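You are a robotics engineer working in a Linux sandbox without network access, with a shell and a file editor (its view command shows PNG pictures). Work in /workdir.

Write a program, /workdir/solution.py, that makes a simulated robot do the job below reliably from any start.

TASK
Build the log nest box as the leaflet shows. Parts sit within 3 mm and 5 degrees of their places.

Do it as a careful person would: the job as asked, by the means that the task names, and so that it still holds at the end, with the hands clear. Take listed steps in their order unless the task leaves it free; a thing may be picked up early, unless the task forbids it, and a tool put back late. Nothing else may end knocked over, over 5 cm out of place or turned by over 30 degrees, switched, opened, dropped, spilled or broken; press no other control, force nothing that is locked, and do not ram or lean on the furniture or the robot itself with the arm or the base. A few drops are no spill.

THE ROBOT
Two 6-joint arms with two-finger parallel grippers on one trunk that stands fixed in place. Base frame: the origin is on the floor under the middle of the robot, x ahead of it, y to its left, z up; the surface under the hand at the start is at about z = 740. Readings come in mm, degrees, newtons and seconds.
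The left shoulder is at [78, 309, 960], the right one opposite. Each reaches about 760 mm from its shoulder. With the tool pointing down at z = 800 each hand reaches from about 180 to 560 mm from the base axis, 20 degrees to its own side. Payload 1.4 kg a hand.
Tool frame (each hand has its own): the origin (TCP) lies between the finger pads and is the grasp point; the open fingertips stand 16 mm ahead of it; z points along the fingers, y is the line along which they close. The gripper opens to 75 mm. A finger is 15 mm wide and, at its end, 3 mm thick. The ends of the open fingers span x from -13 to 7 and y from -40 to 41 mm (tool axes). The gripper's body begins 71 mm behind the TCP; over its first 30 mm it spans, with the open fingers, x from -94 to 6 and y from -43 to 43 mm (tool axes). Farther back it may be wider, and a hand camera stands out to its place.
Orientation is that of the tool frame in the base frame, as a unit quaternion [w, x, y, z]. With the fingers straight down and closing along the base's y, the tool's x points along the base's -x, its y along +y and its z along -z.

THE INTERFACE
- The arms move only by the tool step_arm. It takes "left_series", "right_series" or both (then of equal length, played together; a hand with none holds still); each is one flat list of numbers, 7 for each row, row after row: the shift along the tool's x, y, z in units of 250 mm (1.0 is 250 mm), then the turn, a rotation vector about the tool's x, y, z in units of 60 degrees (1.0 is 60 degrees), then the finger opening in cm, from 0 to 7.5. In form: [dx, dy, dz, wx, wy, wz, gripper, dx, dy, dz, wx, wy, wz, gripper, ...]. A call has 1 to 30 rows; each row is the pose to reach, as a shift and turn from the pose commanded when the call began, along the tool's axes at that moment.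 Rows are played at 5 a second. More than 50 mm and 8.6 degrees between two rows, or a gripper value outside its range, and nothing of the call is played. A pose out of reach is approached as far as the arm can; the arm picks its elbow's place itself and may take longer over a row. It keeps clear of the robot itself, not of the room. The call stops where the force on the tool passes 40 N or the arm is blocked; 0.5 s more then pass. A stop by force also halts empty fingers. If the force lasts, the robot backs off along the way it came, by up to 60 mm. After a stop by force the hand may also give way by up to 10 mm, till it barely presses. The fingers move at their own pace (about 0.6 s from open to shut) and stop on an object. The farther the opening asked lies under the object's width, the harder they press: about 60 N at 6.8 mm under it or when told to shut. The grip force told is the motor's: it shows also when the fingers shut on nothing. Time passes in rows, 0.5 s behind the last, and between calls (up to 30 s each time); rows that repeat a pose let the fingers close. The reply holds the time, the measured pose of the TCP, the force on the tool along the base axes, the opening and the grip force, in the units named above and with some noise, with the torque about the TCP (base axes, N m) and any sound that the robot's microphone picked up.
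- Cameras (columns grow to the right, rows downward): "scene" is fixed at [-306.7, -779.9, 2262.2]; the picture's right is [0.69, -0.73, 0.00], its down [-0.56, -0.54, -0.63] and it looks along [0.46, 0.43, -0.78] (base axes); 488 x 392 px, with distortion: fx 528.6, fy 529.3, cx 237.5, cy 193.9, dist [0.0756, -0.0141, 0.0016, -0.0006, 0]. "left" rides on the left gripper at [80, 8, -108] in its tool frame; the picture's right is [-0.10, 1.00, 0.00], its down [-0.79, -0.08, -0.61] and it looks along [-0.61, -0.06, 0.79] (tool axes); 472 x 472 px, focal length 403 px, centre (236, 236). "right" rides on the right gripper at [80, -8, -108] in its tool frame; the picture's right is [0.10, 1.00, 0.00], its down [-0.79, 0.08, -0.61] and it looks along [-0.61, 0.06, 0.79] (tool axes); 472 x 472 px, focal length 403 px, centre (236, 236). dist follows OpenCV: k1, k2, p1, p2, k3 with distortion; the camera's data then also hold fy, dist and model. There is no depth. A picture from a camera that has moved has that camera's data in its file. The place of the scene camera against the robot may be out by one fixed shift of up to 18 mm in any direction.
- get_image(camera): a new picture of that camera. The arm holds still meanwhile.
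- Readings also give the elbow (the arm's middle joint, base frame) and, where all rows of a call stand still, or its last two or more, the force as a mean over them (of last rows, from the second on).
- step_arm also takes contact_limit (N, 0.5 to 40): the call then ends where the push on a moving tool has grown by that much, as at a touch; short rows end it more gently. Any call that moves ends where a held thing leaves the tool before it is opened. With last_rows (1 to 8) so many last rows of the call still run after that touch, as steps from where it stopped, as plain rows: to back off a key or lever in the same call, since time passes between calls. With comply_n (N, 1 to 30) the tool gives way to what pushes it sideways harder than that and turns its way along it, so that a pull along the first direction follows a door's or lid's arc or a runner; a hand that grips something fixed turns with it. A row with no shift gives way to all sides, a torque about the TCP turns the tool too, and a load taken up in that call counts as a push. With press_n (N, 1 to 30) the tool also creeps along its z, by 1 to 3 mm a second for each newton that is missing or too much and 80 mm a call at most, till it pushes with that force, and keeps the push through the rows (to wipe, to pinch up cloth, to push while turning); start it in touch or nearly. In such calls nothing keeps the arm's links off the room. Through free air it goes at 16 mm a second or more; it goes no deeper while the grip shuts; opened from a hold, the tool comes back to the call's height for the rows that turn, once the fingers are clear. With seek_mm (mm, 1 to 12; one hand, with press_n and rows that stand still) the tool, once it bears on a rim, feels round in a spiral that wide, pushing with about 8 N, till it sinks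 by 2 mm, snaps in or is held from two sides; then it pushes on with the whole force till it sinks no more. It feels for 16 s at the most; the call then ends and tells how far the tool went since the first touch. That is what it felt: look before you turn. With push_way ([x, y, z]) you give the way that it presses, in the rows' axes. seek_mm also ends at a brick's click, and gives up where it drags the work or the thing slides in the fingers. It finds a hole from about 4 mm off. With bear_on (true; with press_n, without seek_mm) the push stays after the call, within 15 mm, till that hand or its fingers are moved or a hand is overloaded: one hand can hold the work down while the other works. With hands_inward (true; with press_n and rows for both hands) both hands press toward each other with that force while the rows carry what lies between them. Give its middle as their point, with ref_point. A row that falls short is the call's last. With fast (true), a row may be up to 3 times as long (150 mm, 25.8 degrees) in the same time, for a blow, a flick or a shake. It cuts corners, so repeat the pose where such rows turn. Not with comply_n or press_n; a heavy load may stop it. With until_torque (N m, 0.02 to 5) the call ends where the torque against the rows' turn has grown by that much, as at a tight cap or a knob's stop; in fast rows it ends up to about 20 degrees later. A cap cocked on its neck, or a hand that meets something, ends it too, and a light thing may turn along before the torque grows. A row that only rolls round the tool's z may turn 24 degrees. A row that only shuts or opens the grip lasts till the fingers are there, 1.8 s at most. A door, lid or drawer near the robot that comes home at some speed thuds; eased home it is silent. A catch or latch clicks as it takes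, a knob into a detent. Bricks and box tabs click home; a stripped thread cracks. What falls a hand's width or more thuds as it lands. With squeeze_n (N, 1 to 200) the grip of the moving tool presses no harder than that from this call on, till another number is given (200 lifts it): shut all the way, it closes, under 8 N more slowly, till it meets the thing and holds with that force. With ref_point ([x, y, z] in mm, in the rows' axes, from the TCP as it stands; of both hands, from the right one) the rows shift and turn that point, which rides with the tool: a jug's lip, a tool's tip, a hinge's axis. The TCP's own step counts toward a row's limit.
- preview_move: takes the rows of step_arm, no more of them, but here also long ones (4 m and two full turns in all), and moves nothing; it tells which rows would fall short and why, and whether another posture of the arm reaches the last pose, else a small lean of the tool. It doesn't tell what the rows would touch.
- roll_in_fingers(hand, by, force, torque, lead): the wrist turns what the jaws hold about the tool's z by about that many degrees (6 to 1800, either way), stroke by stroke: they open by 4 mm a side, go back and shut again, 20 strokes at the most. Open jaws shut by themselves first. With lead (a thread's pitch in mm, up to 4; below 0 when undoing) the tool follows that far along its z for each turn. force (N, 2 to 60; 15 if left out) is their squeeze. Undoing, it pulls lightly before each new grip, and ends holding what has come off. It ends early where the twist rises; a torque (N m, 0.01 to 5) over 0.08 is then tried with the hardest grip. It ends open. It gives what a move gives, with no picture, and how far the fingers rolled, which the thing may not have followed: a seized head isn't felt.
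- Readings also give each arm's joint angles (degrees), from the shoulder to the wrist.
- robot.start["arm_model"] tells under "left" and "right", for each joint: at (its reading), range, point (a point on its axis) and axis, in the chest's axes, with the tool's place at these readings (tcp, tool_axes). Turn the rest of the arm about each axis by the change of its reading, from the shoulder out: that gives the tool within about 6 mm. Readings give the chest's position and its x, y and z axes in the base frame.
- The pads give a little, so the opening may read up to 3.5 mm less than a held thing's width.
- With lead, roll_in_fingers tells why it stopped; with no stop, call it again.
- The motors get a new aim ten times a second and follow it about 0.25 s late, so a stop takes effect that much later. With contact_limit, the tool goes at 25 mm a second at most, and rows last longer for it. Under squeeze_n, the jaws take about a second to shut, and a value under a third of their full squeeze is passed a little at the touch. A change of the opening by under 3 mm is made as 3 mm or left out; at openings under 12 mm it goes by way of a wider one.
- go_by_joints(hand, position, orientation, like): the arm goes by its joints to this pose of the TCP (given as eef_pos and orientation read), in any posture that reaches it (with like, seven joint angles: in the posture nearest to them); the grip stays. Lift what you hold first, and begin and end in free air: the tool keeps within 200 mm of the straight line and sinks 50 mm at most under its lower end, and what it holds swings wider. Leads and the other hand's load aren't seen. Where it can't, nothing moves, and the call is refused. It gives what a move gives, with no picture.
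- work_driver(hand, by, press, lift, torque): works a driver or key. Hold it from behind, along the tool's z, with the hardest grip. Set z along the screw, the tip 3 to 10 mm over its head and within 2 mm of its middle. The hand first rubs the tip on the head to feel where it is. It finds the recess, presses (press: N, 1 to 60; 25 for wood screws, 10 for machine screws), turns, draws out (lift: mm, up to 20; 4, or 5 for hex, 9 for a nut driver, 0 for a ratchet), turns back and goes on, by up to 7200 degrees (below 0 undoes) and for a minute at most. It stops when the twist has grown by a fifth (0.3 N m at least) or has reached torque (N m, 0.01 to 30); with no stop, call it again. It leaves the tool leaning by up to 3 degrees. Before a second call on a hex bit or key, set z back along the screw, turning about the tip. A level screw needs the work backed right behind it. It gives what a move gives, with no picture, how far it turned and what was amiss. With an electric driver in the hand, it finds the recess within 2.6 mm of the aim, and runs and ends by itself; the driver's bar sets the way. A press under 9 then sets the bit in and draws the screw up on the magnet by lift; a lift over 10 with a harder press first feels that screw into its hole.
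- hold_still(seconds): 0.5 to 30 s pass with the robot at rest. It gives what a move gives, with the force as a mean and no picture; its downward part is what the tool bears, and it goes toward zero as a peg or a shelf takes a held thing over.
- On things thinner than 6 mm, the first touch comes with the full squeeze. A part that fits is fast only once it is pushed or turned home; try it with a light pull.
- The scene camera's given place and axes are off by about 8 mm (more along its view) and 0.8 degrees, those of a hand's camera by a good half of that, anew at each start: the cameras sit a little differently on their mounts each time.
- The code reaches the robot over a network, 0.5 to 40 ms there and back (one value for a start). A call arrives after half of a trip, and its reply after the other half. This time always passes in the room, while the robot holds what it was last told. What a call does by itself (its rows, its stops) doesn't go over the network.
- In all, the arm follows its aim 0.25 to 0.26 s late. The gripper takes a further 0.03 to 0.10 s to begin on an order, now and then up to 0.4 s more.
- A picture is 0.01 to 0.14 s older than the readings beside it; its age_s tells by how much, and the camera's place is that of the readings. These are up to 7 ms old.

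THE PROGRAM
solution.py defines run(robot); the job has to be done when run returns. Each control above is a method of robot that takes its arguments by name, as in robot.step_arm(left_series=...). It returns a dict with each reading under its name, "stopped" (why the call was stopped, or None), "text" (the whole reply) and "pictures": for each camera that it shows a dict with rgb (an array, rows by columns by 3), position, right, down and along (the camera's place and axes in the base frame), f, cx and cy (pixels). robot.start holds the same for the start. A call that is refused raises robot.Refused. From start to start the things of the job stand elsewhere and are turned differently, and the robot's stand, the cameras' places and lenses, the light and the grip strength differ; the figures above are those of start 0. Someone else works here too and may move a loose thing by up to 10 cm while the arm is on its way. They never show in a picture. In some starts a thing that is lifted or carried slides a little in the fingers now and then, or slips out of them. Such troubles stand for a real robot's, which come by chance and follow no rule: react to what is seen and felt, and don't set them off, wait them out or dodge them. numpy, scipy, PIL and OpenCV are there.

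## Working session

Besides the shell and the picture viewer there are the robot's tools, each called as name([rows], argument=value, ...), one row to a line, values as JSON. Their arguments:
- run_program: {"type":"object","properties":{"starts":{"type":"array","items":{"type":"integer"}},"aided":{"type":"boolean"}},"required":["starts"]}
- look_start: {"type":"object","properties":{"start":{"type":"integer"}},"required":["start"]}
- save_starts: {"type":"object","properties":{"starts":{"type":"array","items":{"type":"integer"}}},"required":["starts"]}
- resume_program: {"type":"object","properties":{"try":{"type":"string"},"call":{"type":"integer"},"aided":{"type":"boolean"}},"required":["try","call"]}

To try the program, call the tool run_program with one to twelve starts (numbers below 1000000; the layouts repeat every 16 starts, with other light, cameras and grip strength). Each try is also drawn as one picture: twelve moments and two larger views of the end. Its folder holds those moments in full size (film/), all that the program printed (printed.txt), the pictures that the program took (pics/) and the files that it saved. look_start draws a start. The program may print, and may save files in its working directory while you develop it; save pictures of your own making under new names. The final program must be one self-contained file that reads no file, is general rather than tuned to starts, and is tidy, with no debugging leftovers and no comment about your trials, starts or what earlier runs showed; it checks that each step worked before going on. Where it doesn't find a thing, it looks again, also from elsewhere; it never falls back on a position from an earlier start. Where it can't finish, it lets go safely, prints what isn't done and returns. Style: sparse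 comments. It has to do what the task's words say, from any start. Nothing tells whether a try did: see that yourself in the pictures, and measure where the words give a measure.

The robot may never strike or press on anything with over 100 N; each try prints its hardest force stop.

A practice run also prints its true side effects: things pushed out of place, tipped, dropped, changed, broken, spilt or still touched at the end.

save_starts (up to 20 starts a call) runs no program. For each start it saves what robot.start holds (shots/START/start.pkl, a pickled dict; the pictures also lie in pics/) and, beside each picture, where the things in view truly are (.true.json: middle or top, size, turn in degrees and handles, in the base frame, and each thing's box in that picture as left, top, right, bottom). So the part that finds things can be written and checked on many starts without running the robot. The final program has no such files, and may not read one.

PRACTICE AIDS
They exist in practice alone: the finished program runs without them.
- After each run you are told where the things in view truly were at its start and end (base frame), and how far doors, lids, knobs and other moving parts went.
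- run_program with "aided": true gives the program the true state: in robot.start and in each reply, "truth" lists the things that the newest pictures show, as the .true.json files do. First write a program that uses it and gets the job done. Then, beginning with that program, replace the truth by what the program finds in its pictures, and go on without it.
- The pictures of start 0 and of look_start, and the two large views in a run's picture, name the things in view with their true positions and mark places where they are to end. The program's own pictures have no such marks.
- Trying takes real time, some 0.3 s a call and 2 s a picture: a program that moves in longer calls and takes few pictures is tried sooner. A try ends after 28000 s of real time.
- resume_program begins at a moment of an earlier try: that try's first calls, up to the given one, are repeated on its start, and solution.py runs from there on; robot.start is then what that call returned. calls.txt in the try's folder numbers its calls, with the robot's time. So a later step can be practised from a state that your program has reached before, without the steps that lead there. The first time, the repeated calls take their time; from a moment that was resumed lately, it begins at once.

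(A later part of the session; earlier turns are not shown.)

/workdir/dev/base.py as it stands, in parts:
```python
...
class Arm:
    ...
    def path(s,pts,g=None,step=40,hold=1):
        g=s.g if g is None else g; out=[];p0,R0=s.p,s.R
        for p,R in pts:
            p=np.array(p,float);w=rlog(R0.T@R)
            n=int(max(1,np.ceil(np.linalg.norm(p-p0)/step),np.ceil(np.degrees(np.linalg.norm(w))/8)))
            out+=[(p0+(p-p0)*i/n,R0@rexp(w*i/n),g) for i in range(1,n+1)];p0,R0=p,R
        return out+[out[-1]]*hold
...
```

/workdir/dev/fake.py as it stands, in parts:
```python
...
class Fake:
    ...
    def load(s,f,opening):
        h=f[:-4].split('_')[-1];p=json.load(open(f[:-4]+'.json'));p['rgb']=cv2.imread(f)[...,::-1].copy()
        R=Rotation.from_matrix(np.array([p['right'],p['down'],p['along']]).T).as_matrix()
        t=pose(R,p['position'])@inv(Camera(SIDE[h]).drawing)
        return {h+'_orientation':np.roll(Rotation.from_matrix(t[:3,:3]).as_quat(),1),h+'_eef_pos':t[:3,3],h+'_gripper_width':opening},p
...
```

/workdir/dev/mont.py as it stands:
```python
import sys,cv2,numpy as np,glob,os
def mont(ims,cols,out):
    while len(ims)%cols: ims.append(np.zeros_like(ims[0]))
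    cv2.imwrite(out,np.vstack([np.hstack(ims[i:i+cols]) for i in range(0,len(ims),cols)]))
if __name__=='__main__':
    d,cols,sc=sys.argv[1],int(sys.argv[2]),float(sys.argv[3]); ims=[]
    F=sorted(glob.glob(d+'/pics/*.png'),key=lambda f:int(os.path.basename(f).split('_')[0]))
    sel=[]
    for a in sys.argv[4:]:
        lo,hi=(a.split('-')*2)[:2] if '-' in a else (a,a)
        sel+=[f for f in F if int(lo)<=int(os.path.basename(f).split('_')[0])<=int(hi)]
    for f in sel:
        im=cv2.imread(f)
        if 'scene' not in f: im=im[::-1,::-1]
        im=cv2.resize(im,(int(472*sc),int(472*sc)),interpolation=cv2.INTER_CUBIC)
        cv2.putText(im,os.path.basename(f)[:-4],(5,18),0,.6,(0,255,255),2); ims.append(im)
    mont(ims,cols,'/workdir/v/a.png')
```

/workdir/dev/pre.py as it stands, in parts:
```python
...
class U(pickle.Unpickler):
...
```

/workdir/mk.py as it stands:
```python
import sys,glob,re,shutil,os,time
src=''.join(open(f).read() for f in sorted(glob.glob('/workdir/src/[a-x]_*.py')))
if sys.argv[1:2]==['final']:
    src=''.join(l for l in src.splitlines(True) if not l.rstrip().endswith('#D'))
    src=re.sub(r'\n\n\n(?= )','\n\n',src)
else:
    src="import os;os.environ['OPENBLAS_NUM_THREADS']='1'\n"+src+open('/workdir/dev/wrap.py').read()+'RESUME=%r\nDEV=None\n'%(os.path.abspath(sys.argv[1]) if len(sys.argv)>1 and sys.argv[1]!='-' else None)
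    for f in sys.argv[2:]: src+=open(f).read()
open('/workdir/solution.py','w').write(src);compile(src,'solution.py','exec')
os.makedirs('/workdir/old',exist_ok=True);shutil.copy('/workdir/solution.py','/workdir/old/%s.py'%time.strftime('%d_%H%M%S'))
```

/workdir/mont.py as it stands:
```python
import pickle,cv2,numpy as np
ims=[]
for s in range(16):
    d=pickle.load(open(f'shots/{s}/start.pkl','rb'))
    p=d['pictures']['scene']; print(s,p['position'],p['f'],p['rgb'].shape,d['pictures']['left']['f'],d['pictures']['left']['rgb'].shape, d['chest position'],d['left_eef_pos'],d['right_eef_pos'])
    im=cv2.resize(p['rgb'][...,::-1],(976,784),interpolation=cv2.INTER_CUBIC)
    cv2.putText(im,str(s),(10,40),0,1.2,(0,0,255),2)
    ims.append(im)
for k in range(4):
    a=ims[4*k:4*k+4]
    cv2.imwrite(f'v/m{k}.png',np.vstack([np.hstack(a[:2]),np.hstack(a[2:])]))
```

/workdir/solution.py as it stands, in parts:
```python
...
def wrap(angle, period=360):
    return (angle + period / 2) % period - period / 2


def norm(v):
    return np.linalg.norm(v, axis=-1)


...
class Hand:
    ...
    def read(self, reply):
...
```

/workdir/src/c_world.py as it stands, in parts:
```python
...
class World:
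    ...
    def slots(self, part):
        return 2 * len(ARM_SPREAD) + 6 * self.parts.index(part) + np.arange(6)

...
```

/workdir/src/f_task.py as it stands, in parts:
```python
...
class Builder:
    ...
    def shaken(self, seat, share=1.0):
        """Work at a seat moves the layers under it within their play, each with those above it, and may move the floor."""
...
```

```bash
cd /workdir && python3 mk.py && python3 - <<'E'
import sys;sys.path.insert(0,'/workdir/dev')
from pre import *
import lib
b,st=U(open('runs/023_start144/ck_0472.pkl','rb')).load()
w=b.world;c0=w.covariance.copy();b.shaken(b.seats[16]);d=np.diag(w.covariance-c0)
print([np.sqrt(d[w.slots(s.part)[:3]]).round(2).tolist() for s in b.seats[:17:2]])
E
```

```text
[[0.14, 0.14, 0.02], [0.21, 0.21, 0.02], [0.29, 0.29, 0.02], [0.37, 0.37, 0.02], [0.46, 0.46, 0.02], [0.57, 0.57, 0.02], [0.73, 0.73, 0.02], [0.95, 0.95, 0.02], [1.04, 1.04, 0.02]]
```

run_program(starts=[144,212,208,213,226,228,231,234,236,237,238,239], aided=true)

```text
start 144: the program ran to its end; ended at 814 s after 470 calls; force stops 0; side effects: none; picture: runs/025_start144/film.png
truly, at the start (base frame, mm): nest box floor middle [591.0, 59.0, 755.0], turned 94.0 degrees; long log middle [373.0, 283.0, 754.0], turned -78.0 degrees; long log middle [428.0, 264.0, 754.0], turned -90.0 degrees; short log middle [576.0, -117.0, 754.0], turned -5.0 degrees; short log middle [443.0, -163.0, 754.0], turned -1.0 degrees; long log middle [488.0, 268.0, 754.0], turned -92.0 degrees; long log middle [530.0, 275.0, 754.0], turned -91.0 degrees; short log middle [501.0, -232.0, 754.0], turned -24.0 degrees; short log middle [468.0, -460.0, 754.0], turned 163.0 degrees; long log middle [583.0, 307.0, 754.0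], turned -91.0 degrees; long log middle [753.0, 235.0, 754.0], turned 102.0 degrees; short log middle [459.0, -311.0, 754.0], turned 4.0 degrees; short log middle [454.0, -387.0, 754.0], turned 13.0 degrees; long log middle [661.0, 353.0, 754.0], turned -96.0 degrees; long log middle [360.0, 27.0, 754.0], turned -85.0 degrees; holed gable middle [453.0, 433.0, 772.0], turned 28.0 degrees
truly, at the end (base frame, mm): nest box floor middle [450.0, 23.0, 755.0], turned 90.0 degrees; long log middle [449.0, 74.0, 798.0], turned 0.0 degrees; long log middle [450.0, -30.0, 770.0], turned 0.0 degrees; short log middle [387.0, 22.0, 784.0], turned 90.0 degrees; short log middle [511.0, 22.0, 784.0], turned 90.0 degrees; long log middle [449.0, 74.0, 770.0], turned 180.0 degrees; long log middle [449.0, -30.0, 798.0], turned 0.0 degrees; short log middle [511.0, 22.0, 812.0], turned 90.0 degrees; short log middle [387.0, 23.0, 839.0], turned -90.0 degrees; long log middle [450.0, -30.0, 825.0], turned -180.0 degrees; long log middle [449.0, 75.0, 853.0], turned 1.0 degrees; short log middle [387.0, 22.0, 812.0], turned 90.0 degrees; short log middle [511.0, 23.0, 839.0], turned 90.0 degrees; long log middle [449.0, -29.0, 853.0], turned -179.0 degrees; long log middle [449.0, 74.0, 825.0], turned 0.0 degrees; holed gable middle [387.0, 22.0, 885.0], turned -89.0 degrees
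The nest box is built.

start 212: the program ran to its end; ended at 796 s after 467 calls; force stops 0; side effects: none; picture: runs/025_start212/film.png
truly, at the start (base frame, mm): nest box floor middle [575.0, 44.0, 755.0], turned -93.0 degrees; long log middle [350.0, 242.0, 754.0], turned -87.0 degrees; long log middle [396.0, 267.0, 754.0], turned -93.0 degrees; short log middle [584.0, -78.0, 754.0], turned 176.0 degrees; short log middle [445.0, -151.0, 754.0], turned -6.0 degrees; long log middle [450.0, 241.0, 754.0], turned -91.0 degrees; long log middle [568.0, 241.0, 754.0], turned -84.0 degrees; short log middle [431.0, -196.0, 754.0], turned 0.0 degrees; short log middle [530.0, -439.0, 754.0], turned 4.0 degrees; long log middle [709.0, 71.0, 754.0], turned 90.0 degrees; long log middle [619.0, 262.0, 754.0], turned -92.0 degrees; short log middle [462.0, -245.0, 754.0], turned 2.0 degrees; short log middle [410.0, -337.0, 754.0], turned 35.0 degrees; long log middle [716.0, 275.0, 754.0], turned -50.0 degrees; long log middle [374.0, -27.0, 754.0], turned 76.0 degrees; holed gable middle [478.0, 498.0, 772.0], turned -35.0 degrees
truly, at the end (base frame, mm): nest box floor middle [404.0, 43.0, 755.0], turned -89.0 degrees; long log middle [405.0, -9.0, 770.0], turned 1.0 degrees; long log middle [403.0, 94.0, 798.0], turned -179.0 degrees; short log middle [342.0, 41.0, 784.0], turned -89.0 degrees; short log middle [466.0, 43.0, 784.0], turned 91.0 degrees; long log middle [403.0, 95.0, 770.0], turned -179.0 degrees; long log middle [405.0, -10.0, 798.0], turned 1.0 degrees; short log middle [466.0, 43.0, 812.0], turned 91.0 degrees; short log middle [342.0, 42.0, 839.0], turned 91.0 degrees; long log middle [403.0, 96.0, 853.0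], turned -179.0 degrees; long log middle [405.0, -9.0, 825.0], turned 1.0 degrees; short log middle [342.0, 42.0, 812.0], turned 91.0 degrees; short log middle [466.0, 44.0, 839.0], turned 91.0 degrees; long log middle [405.0, -8.0, 853.0], turned 1.0 degrees; long log middle [403.0, 95.0, 825.0], turned 1.0 degrees; holed gable middle [342.0, 43.0, 885.0], turned -89.0 degrees
The nest box is built.

start 208: the program ran to its end; ended at 785 s after 470 calls; force stops 0; side effects: none; picture: runs/025_start208/film.png
truly, at the start (base frame, mm): nest box floor middle [591.0, 58.0, 755.0], turned 94.0 degrees; long log middle [373.0, 283.0, 754.0], turned -78.0 degrees; long log middle [428.0, 264.0, 754.0], turned -90.0 degrees; short log middle [576.0, -117.0, 754.0], turned -5.0 degrees; short log middle [443.0, -163.0, 754.0], turned -1.0 degrees; long log middle [488.0, 268.0, 754.0], turned -92.0 degrees; long log middle [530.0, 275.0, 754.0], turned -91.0 degrees; short log middle [501.0, -232.0, 754.0], turned -24.0 degrees; short log middle [467.0, -460.0, 754.0], turned 163.0 degrees; long log middle [583.0, 306.0, 754.0], turned -91.0 degrees; long log middle [754.0, 235.0, 754.0], turned 102.0 degrees; short log middle [459.0, -311.0, 754.0], turned 4.0 degrees; short log middle [454.0, -387.0, 754.0], turned 13.0 degrees; long log middle [661.0, 353.0, 754.0], turned -96.0 degrees; long log middle [360.0, 27.0, 754.0], turned -85.0 degrees; holed gable middle [453.0, 433.0, 772.0], turned 28.0 degrees
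truly, at the end (base frame, mm): nest box floor middle [435.0, 36.0, 755.0], turned 90.0 degrees; long log middle [435.0, -16.0, 798.0], turned 0.0 degrees; long log middle [436.0, -16.0, 770.0], turned -180.0 degrees; short log middle [373.0, 35.0, 784.0], turned 91.0 degrees; long log middle [434.0, 88.0, 770.0], turned -180.0 degrees; long log middle [434.0, 88.0, 798.0], turned -180.0 degrees; short log middle [372.0, 35.0, 839.0], turned -89.0 degrees; long log middle [433.0, 88.0, 825.0], turned -180.0 degrees; long log middle [434.0, 87.0, 853.0], turned -180.0 degrees; short log middle [372.0, 35.0, 812.0], turned 90.0 degrees; long log middle [435.0, -17.0, 853.0], turned -180.0 degrees; long log middle [434.0, -16.0, 825.0], turned 0.0 degrees; holed gable middle [373.0, 36.0, 885.0], turned -90.0 degrees; green roof middle [434.0, 36.0, 909.0], turned -90.0 degrees
The nest box is built.

start 213: the program ran to its end; ended at 777 s after 468 calls; force stops 0; side effects: none; picture: runs/025_start213/film.png
truly, at the start (base frame, mm): nest box floor middle [480.0, 0.0, 755.0], turned -90.0 degrees; long log middle [290.0, 190.0, 754.0], turned -64.0 degrees; long log middle [383.0, 520.0, 754.0], turned -35.0 degrees; short log middle [449.0, -118.0, 754.0], turned 7.0 degrees; short log middle [336.0, -230.0, 754.0], turned 17.0 degrees; long log middle [381.0, 210.0, 754.0], turned -92.0 degrees; long log middle [422.0, 229.0, 754.0], turned -93.0 degrees; short log middle [526.0, -464.0, 754.0], turned 171.0 degrees; short log middle [365.0, -306.0, 754.0], turned 167.0 degrees; long log middle [462.0, 213.0, 754.0], turned 89.0 degrees; long log middle [535.0, 219.0, 754.0], turned -80.0 degrees; short log middle [338.0, -360.0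, 754.0], turned 1.0 degrees; short log middle [328.0, -523.0, 754.0], turned 102.0 degrees; long log middle [615.0, 151.0, 754.0], turned -97.0 degrees; long log middle [271.0, -88.0, 754.0], turned -104.0 degrees; holed gable middle [350.0, 384.0, 772.0], turned -24.0 degrees
truly, at the end (base frame, mm): nest box floor middle [397.0, -3.0, 755.0], turned -90.0 degrees; long log middle [397.0, 49.0, 770.0], turned 0.0 degrees; short log middle [334.0, -3.0, 784.0], turned 90.0 degrees; long log middle [396.0, -55.0, 770.0], turned 180.0 degrees; long log middle [397.0, 49.0, 798.0], turned 180.0 degrees; short log middle [458.0, -2.0, 839.0], turned -91.0 degrees; short log middle [335.0, -2.0, 812.0], turned 89.0 degrees; short log middle [334.0, -2.0, 839.0], turned -91.0 degrees; long log middle [397.0, 50.0, 853.0], turned 0.0 degrees; long log middle [397.0, 50.0, 825.0], turned 180.0 degrees; holed gable middle [335.0, -2.0, 885.0], turned -90.0 degrees; green roof middle [397.0, -3.0, 909.0], turned 90.0 degrees
The nest box is built.

start 226: the program ran to its end; ended at 817 s after 475 calls; force stops 0; side effects: none; picture: runs/025_start226/film.png
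truly, at the start (base frame, mm): nest box floor middle [523.0, -124.0, 755.0], turned 168.0 degrees; long log middle [510.0, 271.0, 754.0], turned 171.0 degrees; long log middle [316.0, 169.0, 754.0], turned -73.0 degrees; short log middle [384.0, -182.0, 754.0], turned 98.0 degrees; short log middle [345.0, -297.0, 754.0], turned 7.0 degrees; long log middle [390.0, 222.0, 754.0], turned -86.0 degrees; long log middle [437.0, 93.0, 754.0], turned -93.0 degrees; short log middle [363.0, -355.0, 754.0], turned -172.0 degrees; short log middle [358.0, -433.0, 754.0], turned 0.0 degrees; long log middle [662.0, 123.0, 754.0], turned 100.0 degrees; long log middle [511.0, 144.0, 754.0], turned 100.0 degrees; short log middle [467.0, -586.0, 754.0], turned -91.0 degrees; short log middle [358.0, -528.0, 754.0], turned -22.0 degrees; long log middle [595.0, 140.0, 754.0], turned -92.0 degrees; long log middle [275.0, -66.0, 754.0], turned -71.0 degrees; holed gable middle [399.0, 404.0, 772.0], turned -23.0 degrees
truly, at the end (base frame, mm): nest box floor middle [377.0, 3.0, 755.0], turned -179.0 degrees; long log middle [325.0, 2.0, 770.0], turned 91.0 degrees; long log middle [325.0, 2.0, 798.0], turned -90.0 degrees; short log middle [377.0, -59.0, 784.0], turned 0.0 degrees; long log middle [429.0, 3.0, 798.0], turned -90.0 degrees; short log middle [378.0, -59.0, 812.0], turned -180.0 degrees; long log middle [429.0, 3.0, 770.0], turned 91.0 degrees; short log middle [376.0, 65.0, 839.0], turned 1.0 degrees; short log middle [378.0, -59.0, 839.0], turned 1.0 degrees; long log middle [429.0, 4.0, 825.0], turned -89.0 degrees; green roof middle [378.0, 4.0, 909.0], turned -179.0 degrees
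The nest box is built.

start 228: the program ran to its end; ended at 744 s after 448 calls; force stops 0; side effects: none; picture: runs/025_start228/film.png
truly, at the start (base frame, mm): nest box floor middle [575.0, 44.0, 755.0], turned -93.0 degrees; long log middle [350.0, 242.0, 754.0], turned -87.0 degrees; long log middle [396.0, 267.0, 754.0], turned -93.0 degrees; short log middle [584.0, -78.0, 754.0], turned 176.0 degrees; short log middle [445.0, -151.0, 754.0], turned -6.0 degrees; long log middle [450.0, 241.0, 754.0], turned -91.0 degrees; long log middle [568.0, 241.0, 754.0], turned -84.0 degrees; short log middle [431.0, -196.0, 754.0], turned 0.0 degrees; short log middle [530.0, -439.0, 754.0], turned 4.0 degrees; long log middle [709.0, 71.0, 754.0], turned 90.0 degrees; long log middle [619.0, 262.0, 754.0], turned -92.0 degrees; short log middle [462.0, -245.0, 754.0], turned 2.0 degrees; short log middle [410.0, -337.0, 754.0], turned 35.0 degrees; long log middle [716.0, 275.0, 754.0], turned -50.0 degrees; long log middle [374.0, -27.0, 754.0], turned 76.0 degrees; holed gable middle [478.0, 498.0, 772.0], turned -35.0 degrees
truly, at the end (base frame, mm): nest box floor middle [442.0, 50.0, 755.0], turned -89.0 degrees; long log middle [441.0, 102.0, 770.0], turned 1.0 degrees; long log middle [443.0, -3.0, 798.0], turned -179.0 degrees; short log middle [504.0, 51.0, 784.0], turned -89.0 degrees; short log middle [380.0, 49.0, 784.0], turned 91.0 degrees; long log middle [443.0, -2.0, 770.0], turned 1.0 degrees; long log middle [441.0, 101.0, 798.0], turned 1.0 degrees; short log middle [504.0, 51.0, 812.0], turned 91.0 degrees; short log middle [380.0, 50.0, 839.0], turned 91.0 degrees; long log middle [443.0, -1.0, 853.0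], turned -179.0 degrees; long log middle [441.0, 102.0, 825.0], turned 1.0 degrees; short log middle [380.0, 49.0, 812.0], turned 91.0 degrees; short log middle [504.0, 52.0, 839.0], turned 91.0 degrees; long log middle [440.0, 103.0, 853.0], turned 1.0 degrees; long log middle [443.0, -2.0, 825.0], turned 1.0 degrees; holed gable middle [380.0, 49.0, 885.0], turned -89.0 degrees
The nest box is built.

start 231: the program ran to its end; ended at 897 s after 526 calls; force stops 0; side effects: none; picture: runs/025_start231/film.png
truly, at the start (base frame, mm): nest box floor middle [616.0, -115.0, 755.0], turned -96.0 degrees; long log middle [388.0, 144.0, 754.0], turned -99.0 degrees; long log middle [417.0, 397.0, 754.0], turned 34.0 degrees; short log middle [440.0, -318.0, 754.0], turned -127.0 degrees; short log middle [402.0, -212.0, 754.0], turned -2.0 degrees; long log middle [330.0, 190.0, 754.0], turned -91.0 degrees; long log middle [478.0, 160.0, 754.0], turned -66.0 degrees; short log middle [485.0, -655.0, 754.0], turned 128.0 degrees; short log middle [434.0, -415.0, 754.0], turned -6.0 degrees; long log middle [566.0, 138.0, 754.0], turned -92.0 degrees; long log middle [627.0, 140.0, 754.0], turned -88.0 degrees; short log middle [413.0, -457.0, 754.0], turned 0.0 degrees; short log middle [527.0, -510.0, 754.0], turned 0.0 degrees; long log middle [684.0, 103.0, 754.0], turned -89.0 degrees; long log middle [378.0, -54.0, 754.0], turned -83.0 degrees; holed gable middle [606.0, 319.0, 772.0], turned -163.0 degrees
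truly, at the end (base frame, mm): nest box floor middle [437.0, -46.0, 755.0], turned -91.0 degrees; long log middle [437.0, -97.0, 825.0], turned -1.0 degrees; long log middle [438.0, 6.0, 798.0], turned -1.0 degrees; short log middle [375.0, -45.0, 784.0], turned -91.0 degrees; long log middle [438.0, 6.0, 770.0], turned -1.0 degrees; long log middle [436.0, -98.0, 770.0], turned -1.0 degrees; short log middle [376.0, -44.0, 839.0], turned -91.0 degrees; long log middle [437.0, -98.0, 853.0], turned -1.0 degrees; long log middle [439.0, 7.0, 825.0], turned -1.0 degrees; short log middle [376.0, -45.0, 812.0], turned 89.0 degrees; long log middle [438.0, 6.0, 853.0], turned -1.0 degrees; long log middle [437.0, -98.0, 798.0], turned -1.0 degrees; holed gable middle [375.0, -45.0, 885.0], turned 89.0 degrees; green roof middle [437.0, -46.0, 909.0], turned -91.0 degrees
The nest box is built.

start 234: the program ran to its end; ended at 831 s after 484 calls; force stops 0; side effects: none; picture: runs/025_start234/film.png
truly, at the start (base frame, mm): nest box floor middle [480.0, -50.0, 755.0], turned -90.0 degrees; long log middle [289.0, 194.0, 754.0], turned -90.0 degrees; long log middle [327.0, 170.0, 754.0], turned -92.0 degrees; short log middle [338.0, -169.0, 754.0], turned -85.0 degrees; short log middle [649.0, -19.0, 754.0], turned -79.0 degrees; long log middle [372.0, 142.0, 754.0], turned -95.0 degrees; long log middle [418.0, 165.0, 754.0], turned -89.0 degrees; short log middle [349.0, -305.0, 754.0], turned 0.0 degrees; short log middle [385.0, -352.0, 754.0], turned -2.0 degrees; long log middle [472.0, 143.0, 754.0], turned -85.0 degrees; long log middle [547.0, 186.0, 754.0], turned -101.0 degrees; short log middle [381.0, -407.0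, 754.0], turned -14.0 degrees; short log middle [364.0, -522.0, 754.0], turned 123.0 degrees; long log middle [597.0, 254.0, 754.0], turned -89.0 degrees; long log middle [276.0, -115.0, 754.0], turned -88.0 degrees; holed gable middle [463.0, 367.0, 772.0], turned 103.0 degrees
truly, at the end (base frame, mm): nest box floor middle [423.0, -59.0, 755.0], turned -90.0 degrees; long log middle [423.0, -111.0, 853.0], turned 0.0 degrees; long log middle [423.0, -110.0, 825.0], turned -180.0 degrees; short log middle [361.0, -59.0, 784.0], turned -90.0 degrees; long log middle [423.0, -7.0, 770.0], turned 1.0 degrees; long log middle [423.0, -7.0, 798.0], turned 0.0 degrees; short log middle [361.0, -59.0, 812.0], turned 90.0 degrees; long log middle [423.0, -111.0, 798.0], turned 0.0 degrees; long log middle [423.0, -6.0, 825.0], turned -180.0 degrees; short log middle [360.0, -58.0, 839.0], turned -90.0 degrees; long log middle [423.0, -7.0, 853.0], turned 180.0 degrees; long log middle [424.0, -111.0, 770.0], turned -179.0 degrees; holed gable middle [361.0, -59.0, 885.0], turned 90.0 degrees; green roof middle [424.0, -59.0, 909.0], turned -90.0 degrees
The nest box is built.

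start 236: the program ran to its end; ended at 736 s after 423 calls; force stops 0; side effects: none; picture: runs/025_start236/film.png
truly, at the start (base frame, mm): nest box floor middle [656.0, -115.0, 755.0], turned 96.0 degrees; long log middle [327.0, 242.0, 754.0], turned 86.0 degrees; long log middle [384.0, 153.0, 754.0], turned -88.0 degrees; short log middle [405.0, -206.0, 754.0], turned 1.0 degrees; short log middle [397.0, -257.0, 754.0], turned -5.0 degrees; long log middle [433.0, 183.0, 754.0], turned -84.0 degrees; long log middle [488.0, 141.0, 754.0], turned -94.0 degrees; short log middle [409.0, -304.0, 754.0], turned -1.0 degrees; short log middle [493.0, -436.0, 754.0], turned 78.0 degrees; long log middle [569.0, 341.0, 754.0], turned 144.0 degrees; long log middle [594.0, 172.0, 754.0], turned -140.0 degrees; short log middle [364.0, -376.0, 754.0], turned -22.0 degrees; short log middle [364.0, -504.0, 754.0], turned 136.0 degrees; long log middle [491.0, -85.0, 754.0], turned 111.0 degrees; long log middle [332.0, -53.0, 754.0], turned -86.0 degrees; holed gable middle [409.0, 373.0, 772.0], turned 96.0 degrees
truly, at the end (base frame, mm): nest box floor middle [415.0, -58.0, 755.0], turned 87.0 degrees; green roof middle [414.0, -58.0, 909.0], turned 87.0 degrees
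The nest box is built.

start 237: the program ran to its end; ended at 1028 s after 602 calls; force stops 0; side effects: none; picture: runs/025_start237/film.png
truly, at the start (base frame, mm): nest box floor middle [492.0, 62.0, 755.0], turned -96.0 degrees; long log middle [336.0, 281.0, 754.0], turned -89.0 degrees; long log middle [383.0, 264.0, 754.0], turned -91.0 degrees; short log middle [414.0, -101.0, 754.0], turned -3.0 degrees; short log middle [409.0, -160.0, 754.0], turned 1.0 degrees; long log middle [435.0, 272.0, 754.0], turned -93.0 degrees; long log middle [479.0, 268.0, 754.0], turned -89.0 degrees; short log middle [410.0, -208.0, 754.0], turned 8.0 degrees; short log middle [417.0, -263.0, 754.0], turned 9.0 degrees; long log middle [524.0, 260.0, 754.0], turned -93.0 degrees; long log middle [594.0, 271.0, 754.0], turned -99.0 degrees; short log middle [412.0, -316.0, 754.0], turned -3.0 degrees; short log middle [527.0, -401.0, 754.0], turned 13.0 degrees; long log middle [678.0, 232.0, 754.0], turned -110.0 degrees; long log middle [332.0, 22.0, 754.0], turned -95.0 degrees; holed gable middle [408.0, 465.0, 772.0], turned -67.0 degrees
truly, at the end (base frame, mm): nest box floor middle [432.0, 38.0, 755.0], turned -90.0 degrees; long log middle [434.0, -14.0, 825.0], turned -180.0 degrees; long log middle [432.0, -14.0, 770.0], turned 180.0 degrees; short log middle [495.0, 37.0, 784.0], turned -90.0 degrees; short log middle [371.0, 38.0, 784.0], turned 90.0 degrees; long log middle [432.0, 90.0, 770.0], turned 180.0 degrees; long log middle [433.0, -14.0, 798.0], turned 0.0 degrees; short log middle [372.0, 38.0, 812.0], turned 90.0 degrees; long log middle [433.0, 90.0, 798.0], turned 0.0 degrees; short log middle [371.0, 38.0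, 839.0], turned 90.0 degrees; long log middle [433.0, -14.0, 853.0], turned -180.0 degrees; long log middle [434.0, 90.0, 825.0], turned -180.0 degrees; green roof middle [432.0, 38.0, 909.0], turned 90.0 degrees
The nest box is built.

start 238: the program ran to its end; ended at 741 s after 443 calls; force stops 0; side effects: none; picture: runs/025_start238/film.png
truly, at the start (base frame, mm): nest box floor middle [430.0, 100.0, 755.0], turned -90.0 degrees; long log middle [301.0, 441.0, 754.0], turned -180.0 degrees; long log middle [242.0, 326.0, 754.0], turned -104.0 degrees; short log middle [403.0, -16.0, 754.0], turned -3.0 degrees; short log middle [277.0, -107.0, 754.0], turned -11.0 degrees; long log middle [299.0, 308.0, 754.0], turned -92.0 degrees; long log middle [375.0, 328.0, 754.0], turned -90.0 degrees; short log middle [316.0, -165.0, 754.0], turned 8.0 degrees; short log middle [275.0, -211.0, 754.0], turned -180.0 degrees; long log middle [433.0, 291.0, 754.0], turned 82.0 degrees; long log middle [373.0, 519.0, 754.0], turned 6.0 degrees; short log middle [332.0, -313.0, 754.0], turned 29.0 degrees; short log middle [306.0, -58.0, 754.0], turned 179.0 degrees; long log middle [527.0, 321.0, 754.0], turned -122.0 degrees; long log middle [209.0, 78.0, 754.0], turned -93.0 degrees; holed gable middle [221.0, 543.0, 772.0], turned 62.0 degrees
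truly, at the end (base frame, mm): nest box floor middle [401.0, 49.0, 755.0], turned -90.0 degrees; long log middle [401.0, -3.0, 853.0], turned -179.0 degrees; long log middle [400.0, -2.0, 825.0], turned -180.0 degrees; short log middle [338.0, 49.0, 812.0], turned 90.0 degrees; short log middle [338.0, 48.0, 784.0], turned -90.0 degrees; long log middle [400.0, 101.0, 770.0], turned -180.0 degrees; long log middle [401.0, -3.0, 798.0], turned -180.0 degrees; short log middle [462.0, 49.0, 784.0], turned 90.0 degrees; short log middle [338.0, 49.0, 839.0], turned -89.0 degrees; long log middle [401.0, -3.0, 770.0], turned 0.0 degrees; long log middle [399.0, 102.0, 825.0], turned 1.0 degrees; short log middle [462.0, 50.0, 812.0], turned 90.0 degrees; short log middle [462.0, 50.0, 839.0], turned -90.0 degrees; long log middle [400.0, 101.0, 798.0], turned -180.0 degrees; long log middle [400.0, 101.0, 853.0], turned 1.0 degrees; holed gable middle [338.0, 48.0, 885.0], turned -89.0 degrees
The nest box is built.

start 239: the program ran to its end; ended at 897 s after 523 calls; force stops 0; side effects: none; picture: runs/025_start239/film.png
truly, at the start (base frame, mm): nest box floor middle [567.0, 91.0, 755.0], turned -84.0 degrees; long log middle [358.0, 354.0, 754.0], turned -96.0 degrees; long log middle [417.0, 294.0, 754.0], turned -81.0 degrees; short log middle [417.0, -55.0, 754.0], turned -6.0 degrees; short log middle [437.0, -116.0, 754.0], turned -8.0 degrees; long log middle [479.0, 328.0, 754.0], turned -85.0 degrees; long log middle [531.0, 299.0, 754.0], turned -97.0 degrees; short log middle [452.0, -211.0, 754.0], turned 4.0 degrees; short log middle [440.0, -405.0, 754.0], turned -148.0 degrees; long log middle [619.0, 333.0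, 754.0], turned -78.0 degrees; long log middle [729.0, 118.0, 754.0], turned 87.0 degrees; short log middle [453.0, -260.0, 754.0], turned 6.0 degrees; short log middle [473.0, -319.0, 754.0], turned 9.0 degrees; long log middle [725.0, 328.0, 754.0], turned -85.0 degrees; long log middle [364.0, 67.0, 754.0], turned -84.0 degrees; holed gable middle [439.0, 500.0, 772.0], turned 162.0 degrees
truly, at the end (base frame, mm): nest box floor middle [448.0, 49.0, 755.0], turned -88.0 degrees; long log middle [447.0, 101.0, 825.0], turned -179.0 degrees; long log middle [450.0, -3.0, 770.0], turned -178.0 degrees; short log middle [386.0, 47.0, 839.0], turned 92.0 degrees; short log middle [510.0, 50.0, 784.0], turned -88.0 degrees; long log middle [449.0, -3.0, 798.0], turned -179.0 degrees; long log middle [446.0, 100.0, 798.0], turned -179.0 degrees; short log middle [386.0, 47.0, 784.0], turned 92.0 degrees; short log middle [510.0, 51.0, 839.0], turned -89.0 degrees; long log middle [449.0, -3.0, 825.0], turned 1.0 degrees; short log middle [510.0, 50.0, 812.0], turned 91.0 degrees; short log middle [386.0, 47.0, 812.0], turned 91.0 degrees; long log middle [446.0, 101.0, 770.0], turned -178.0 degrees; green roof middle [449.0, 49.0, 909.0], turned -88.0 degrees
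The nest box is built.
```

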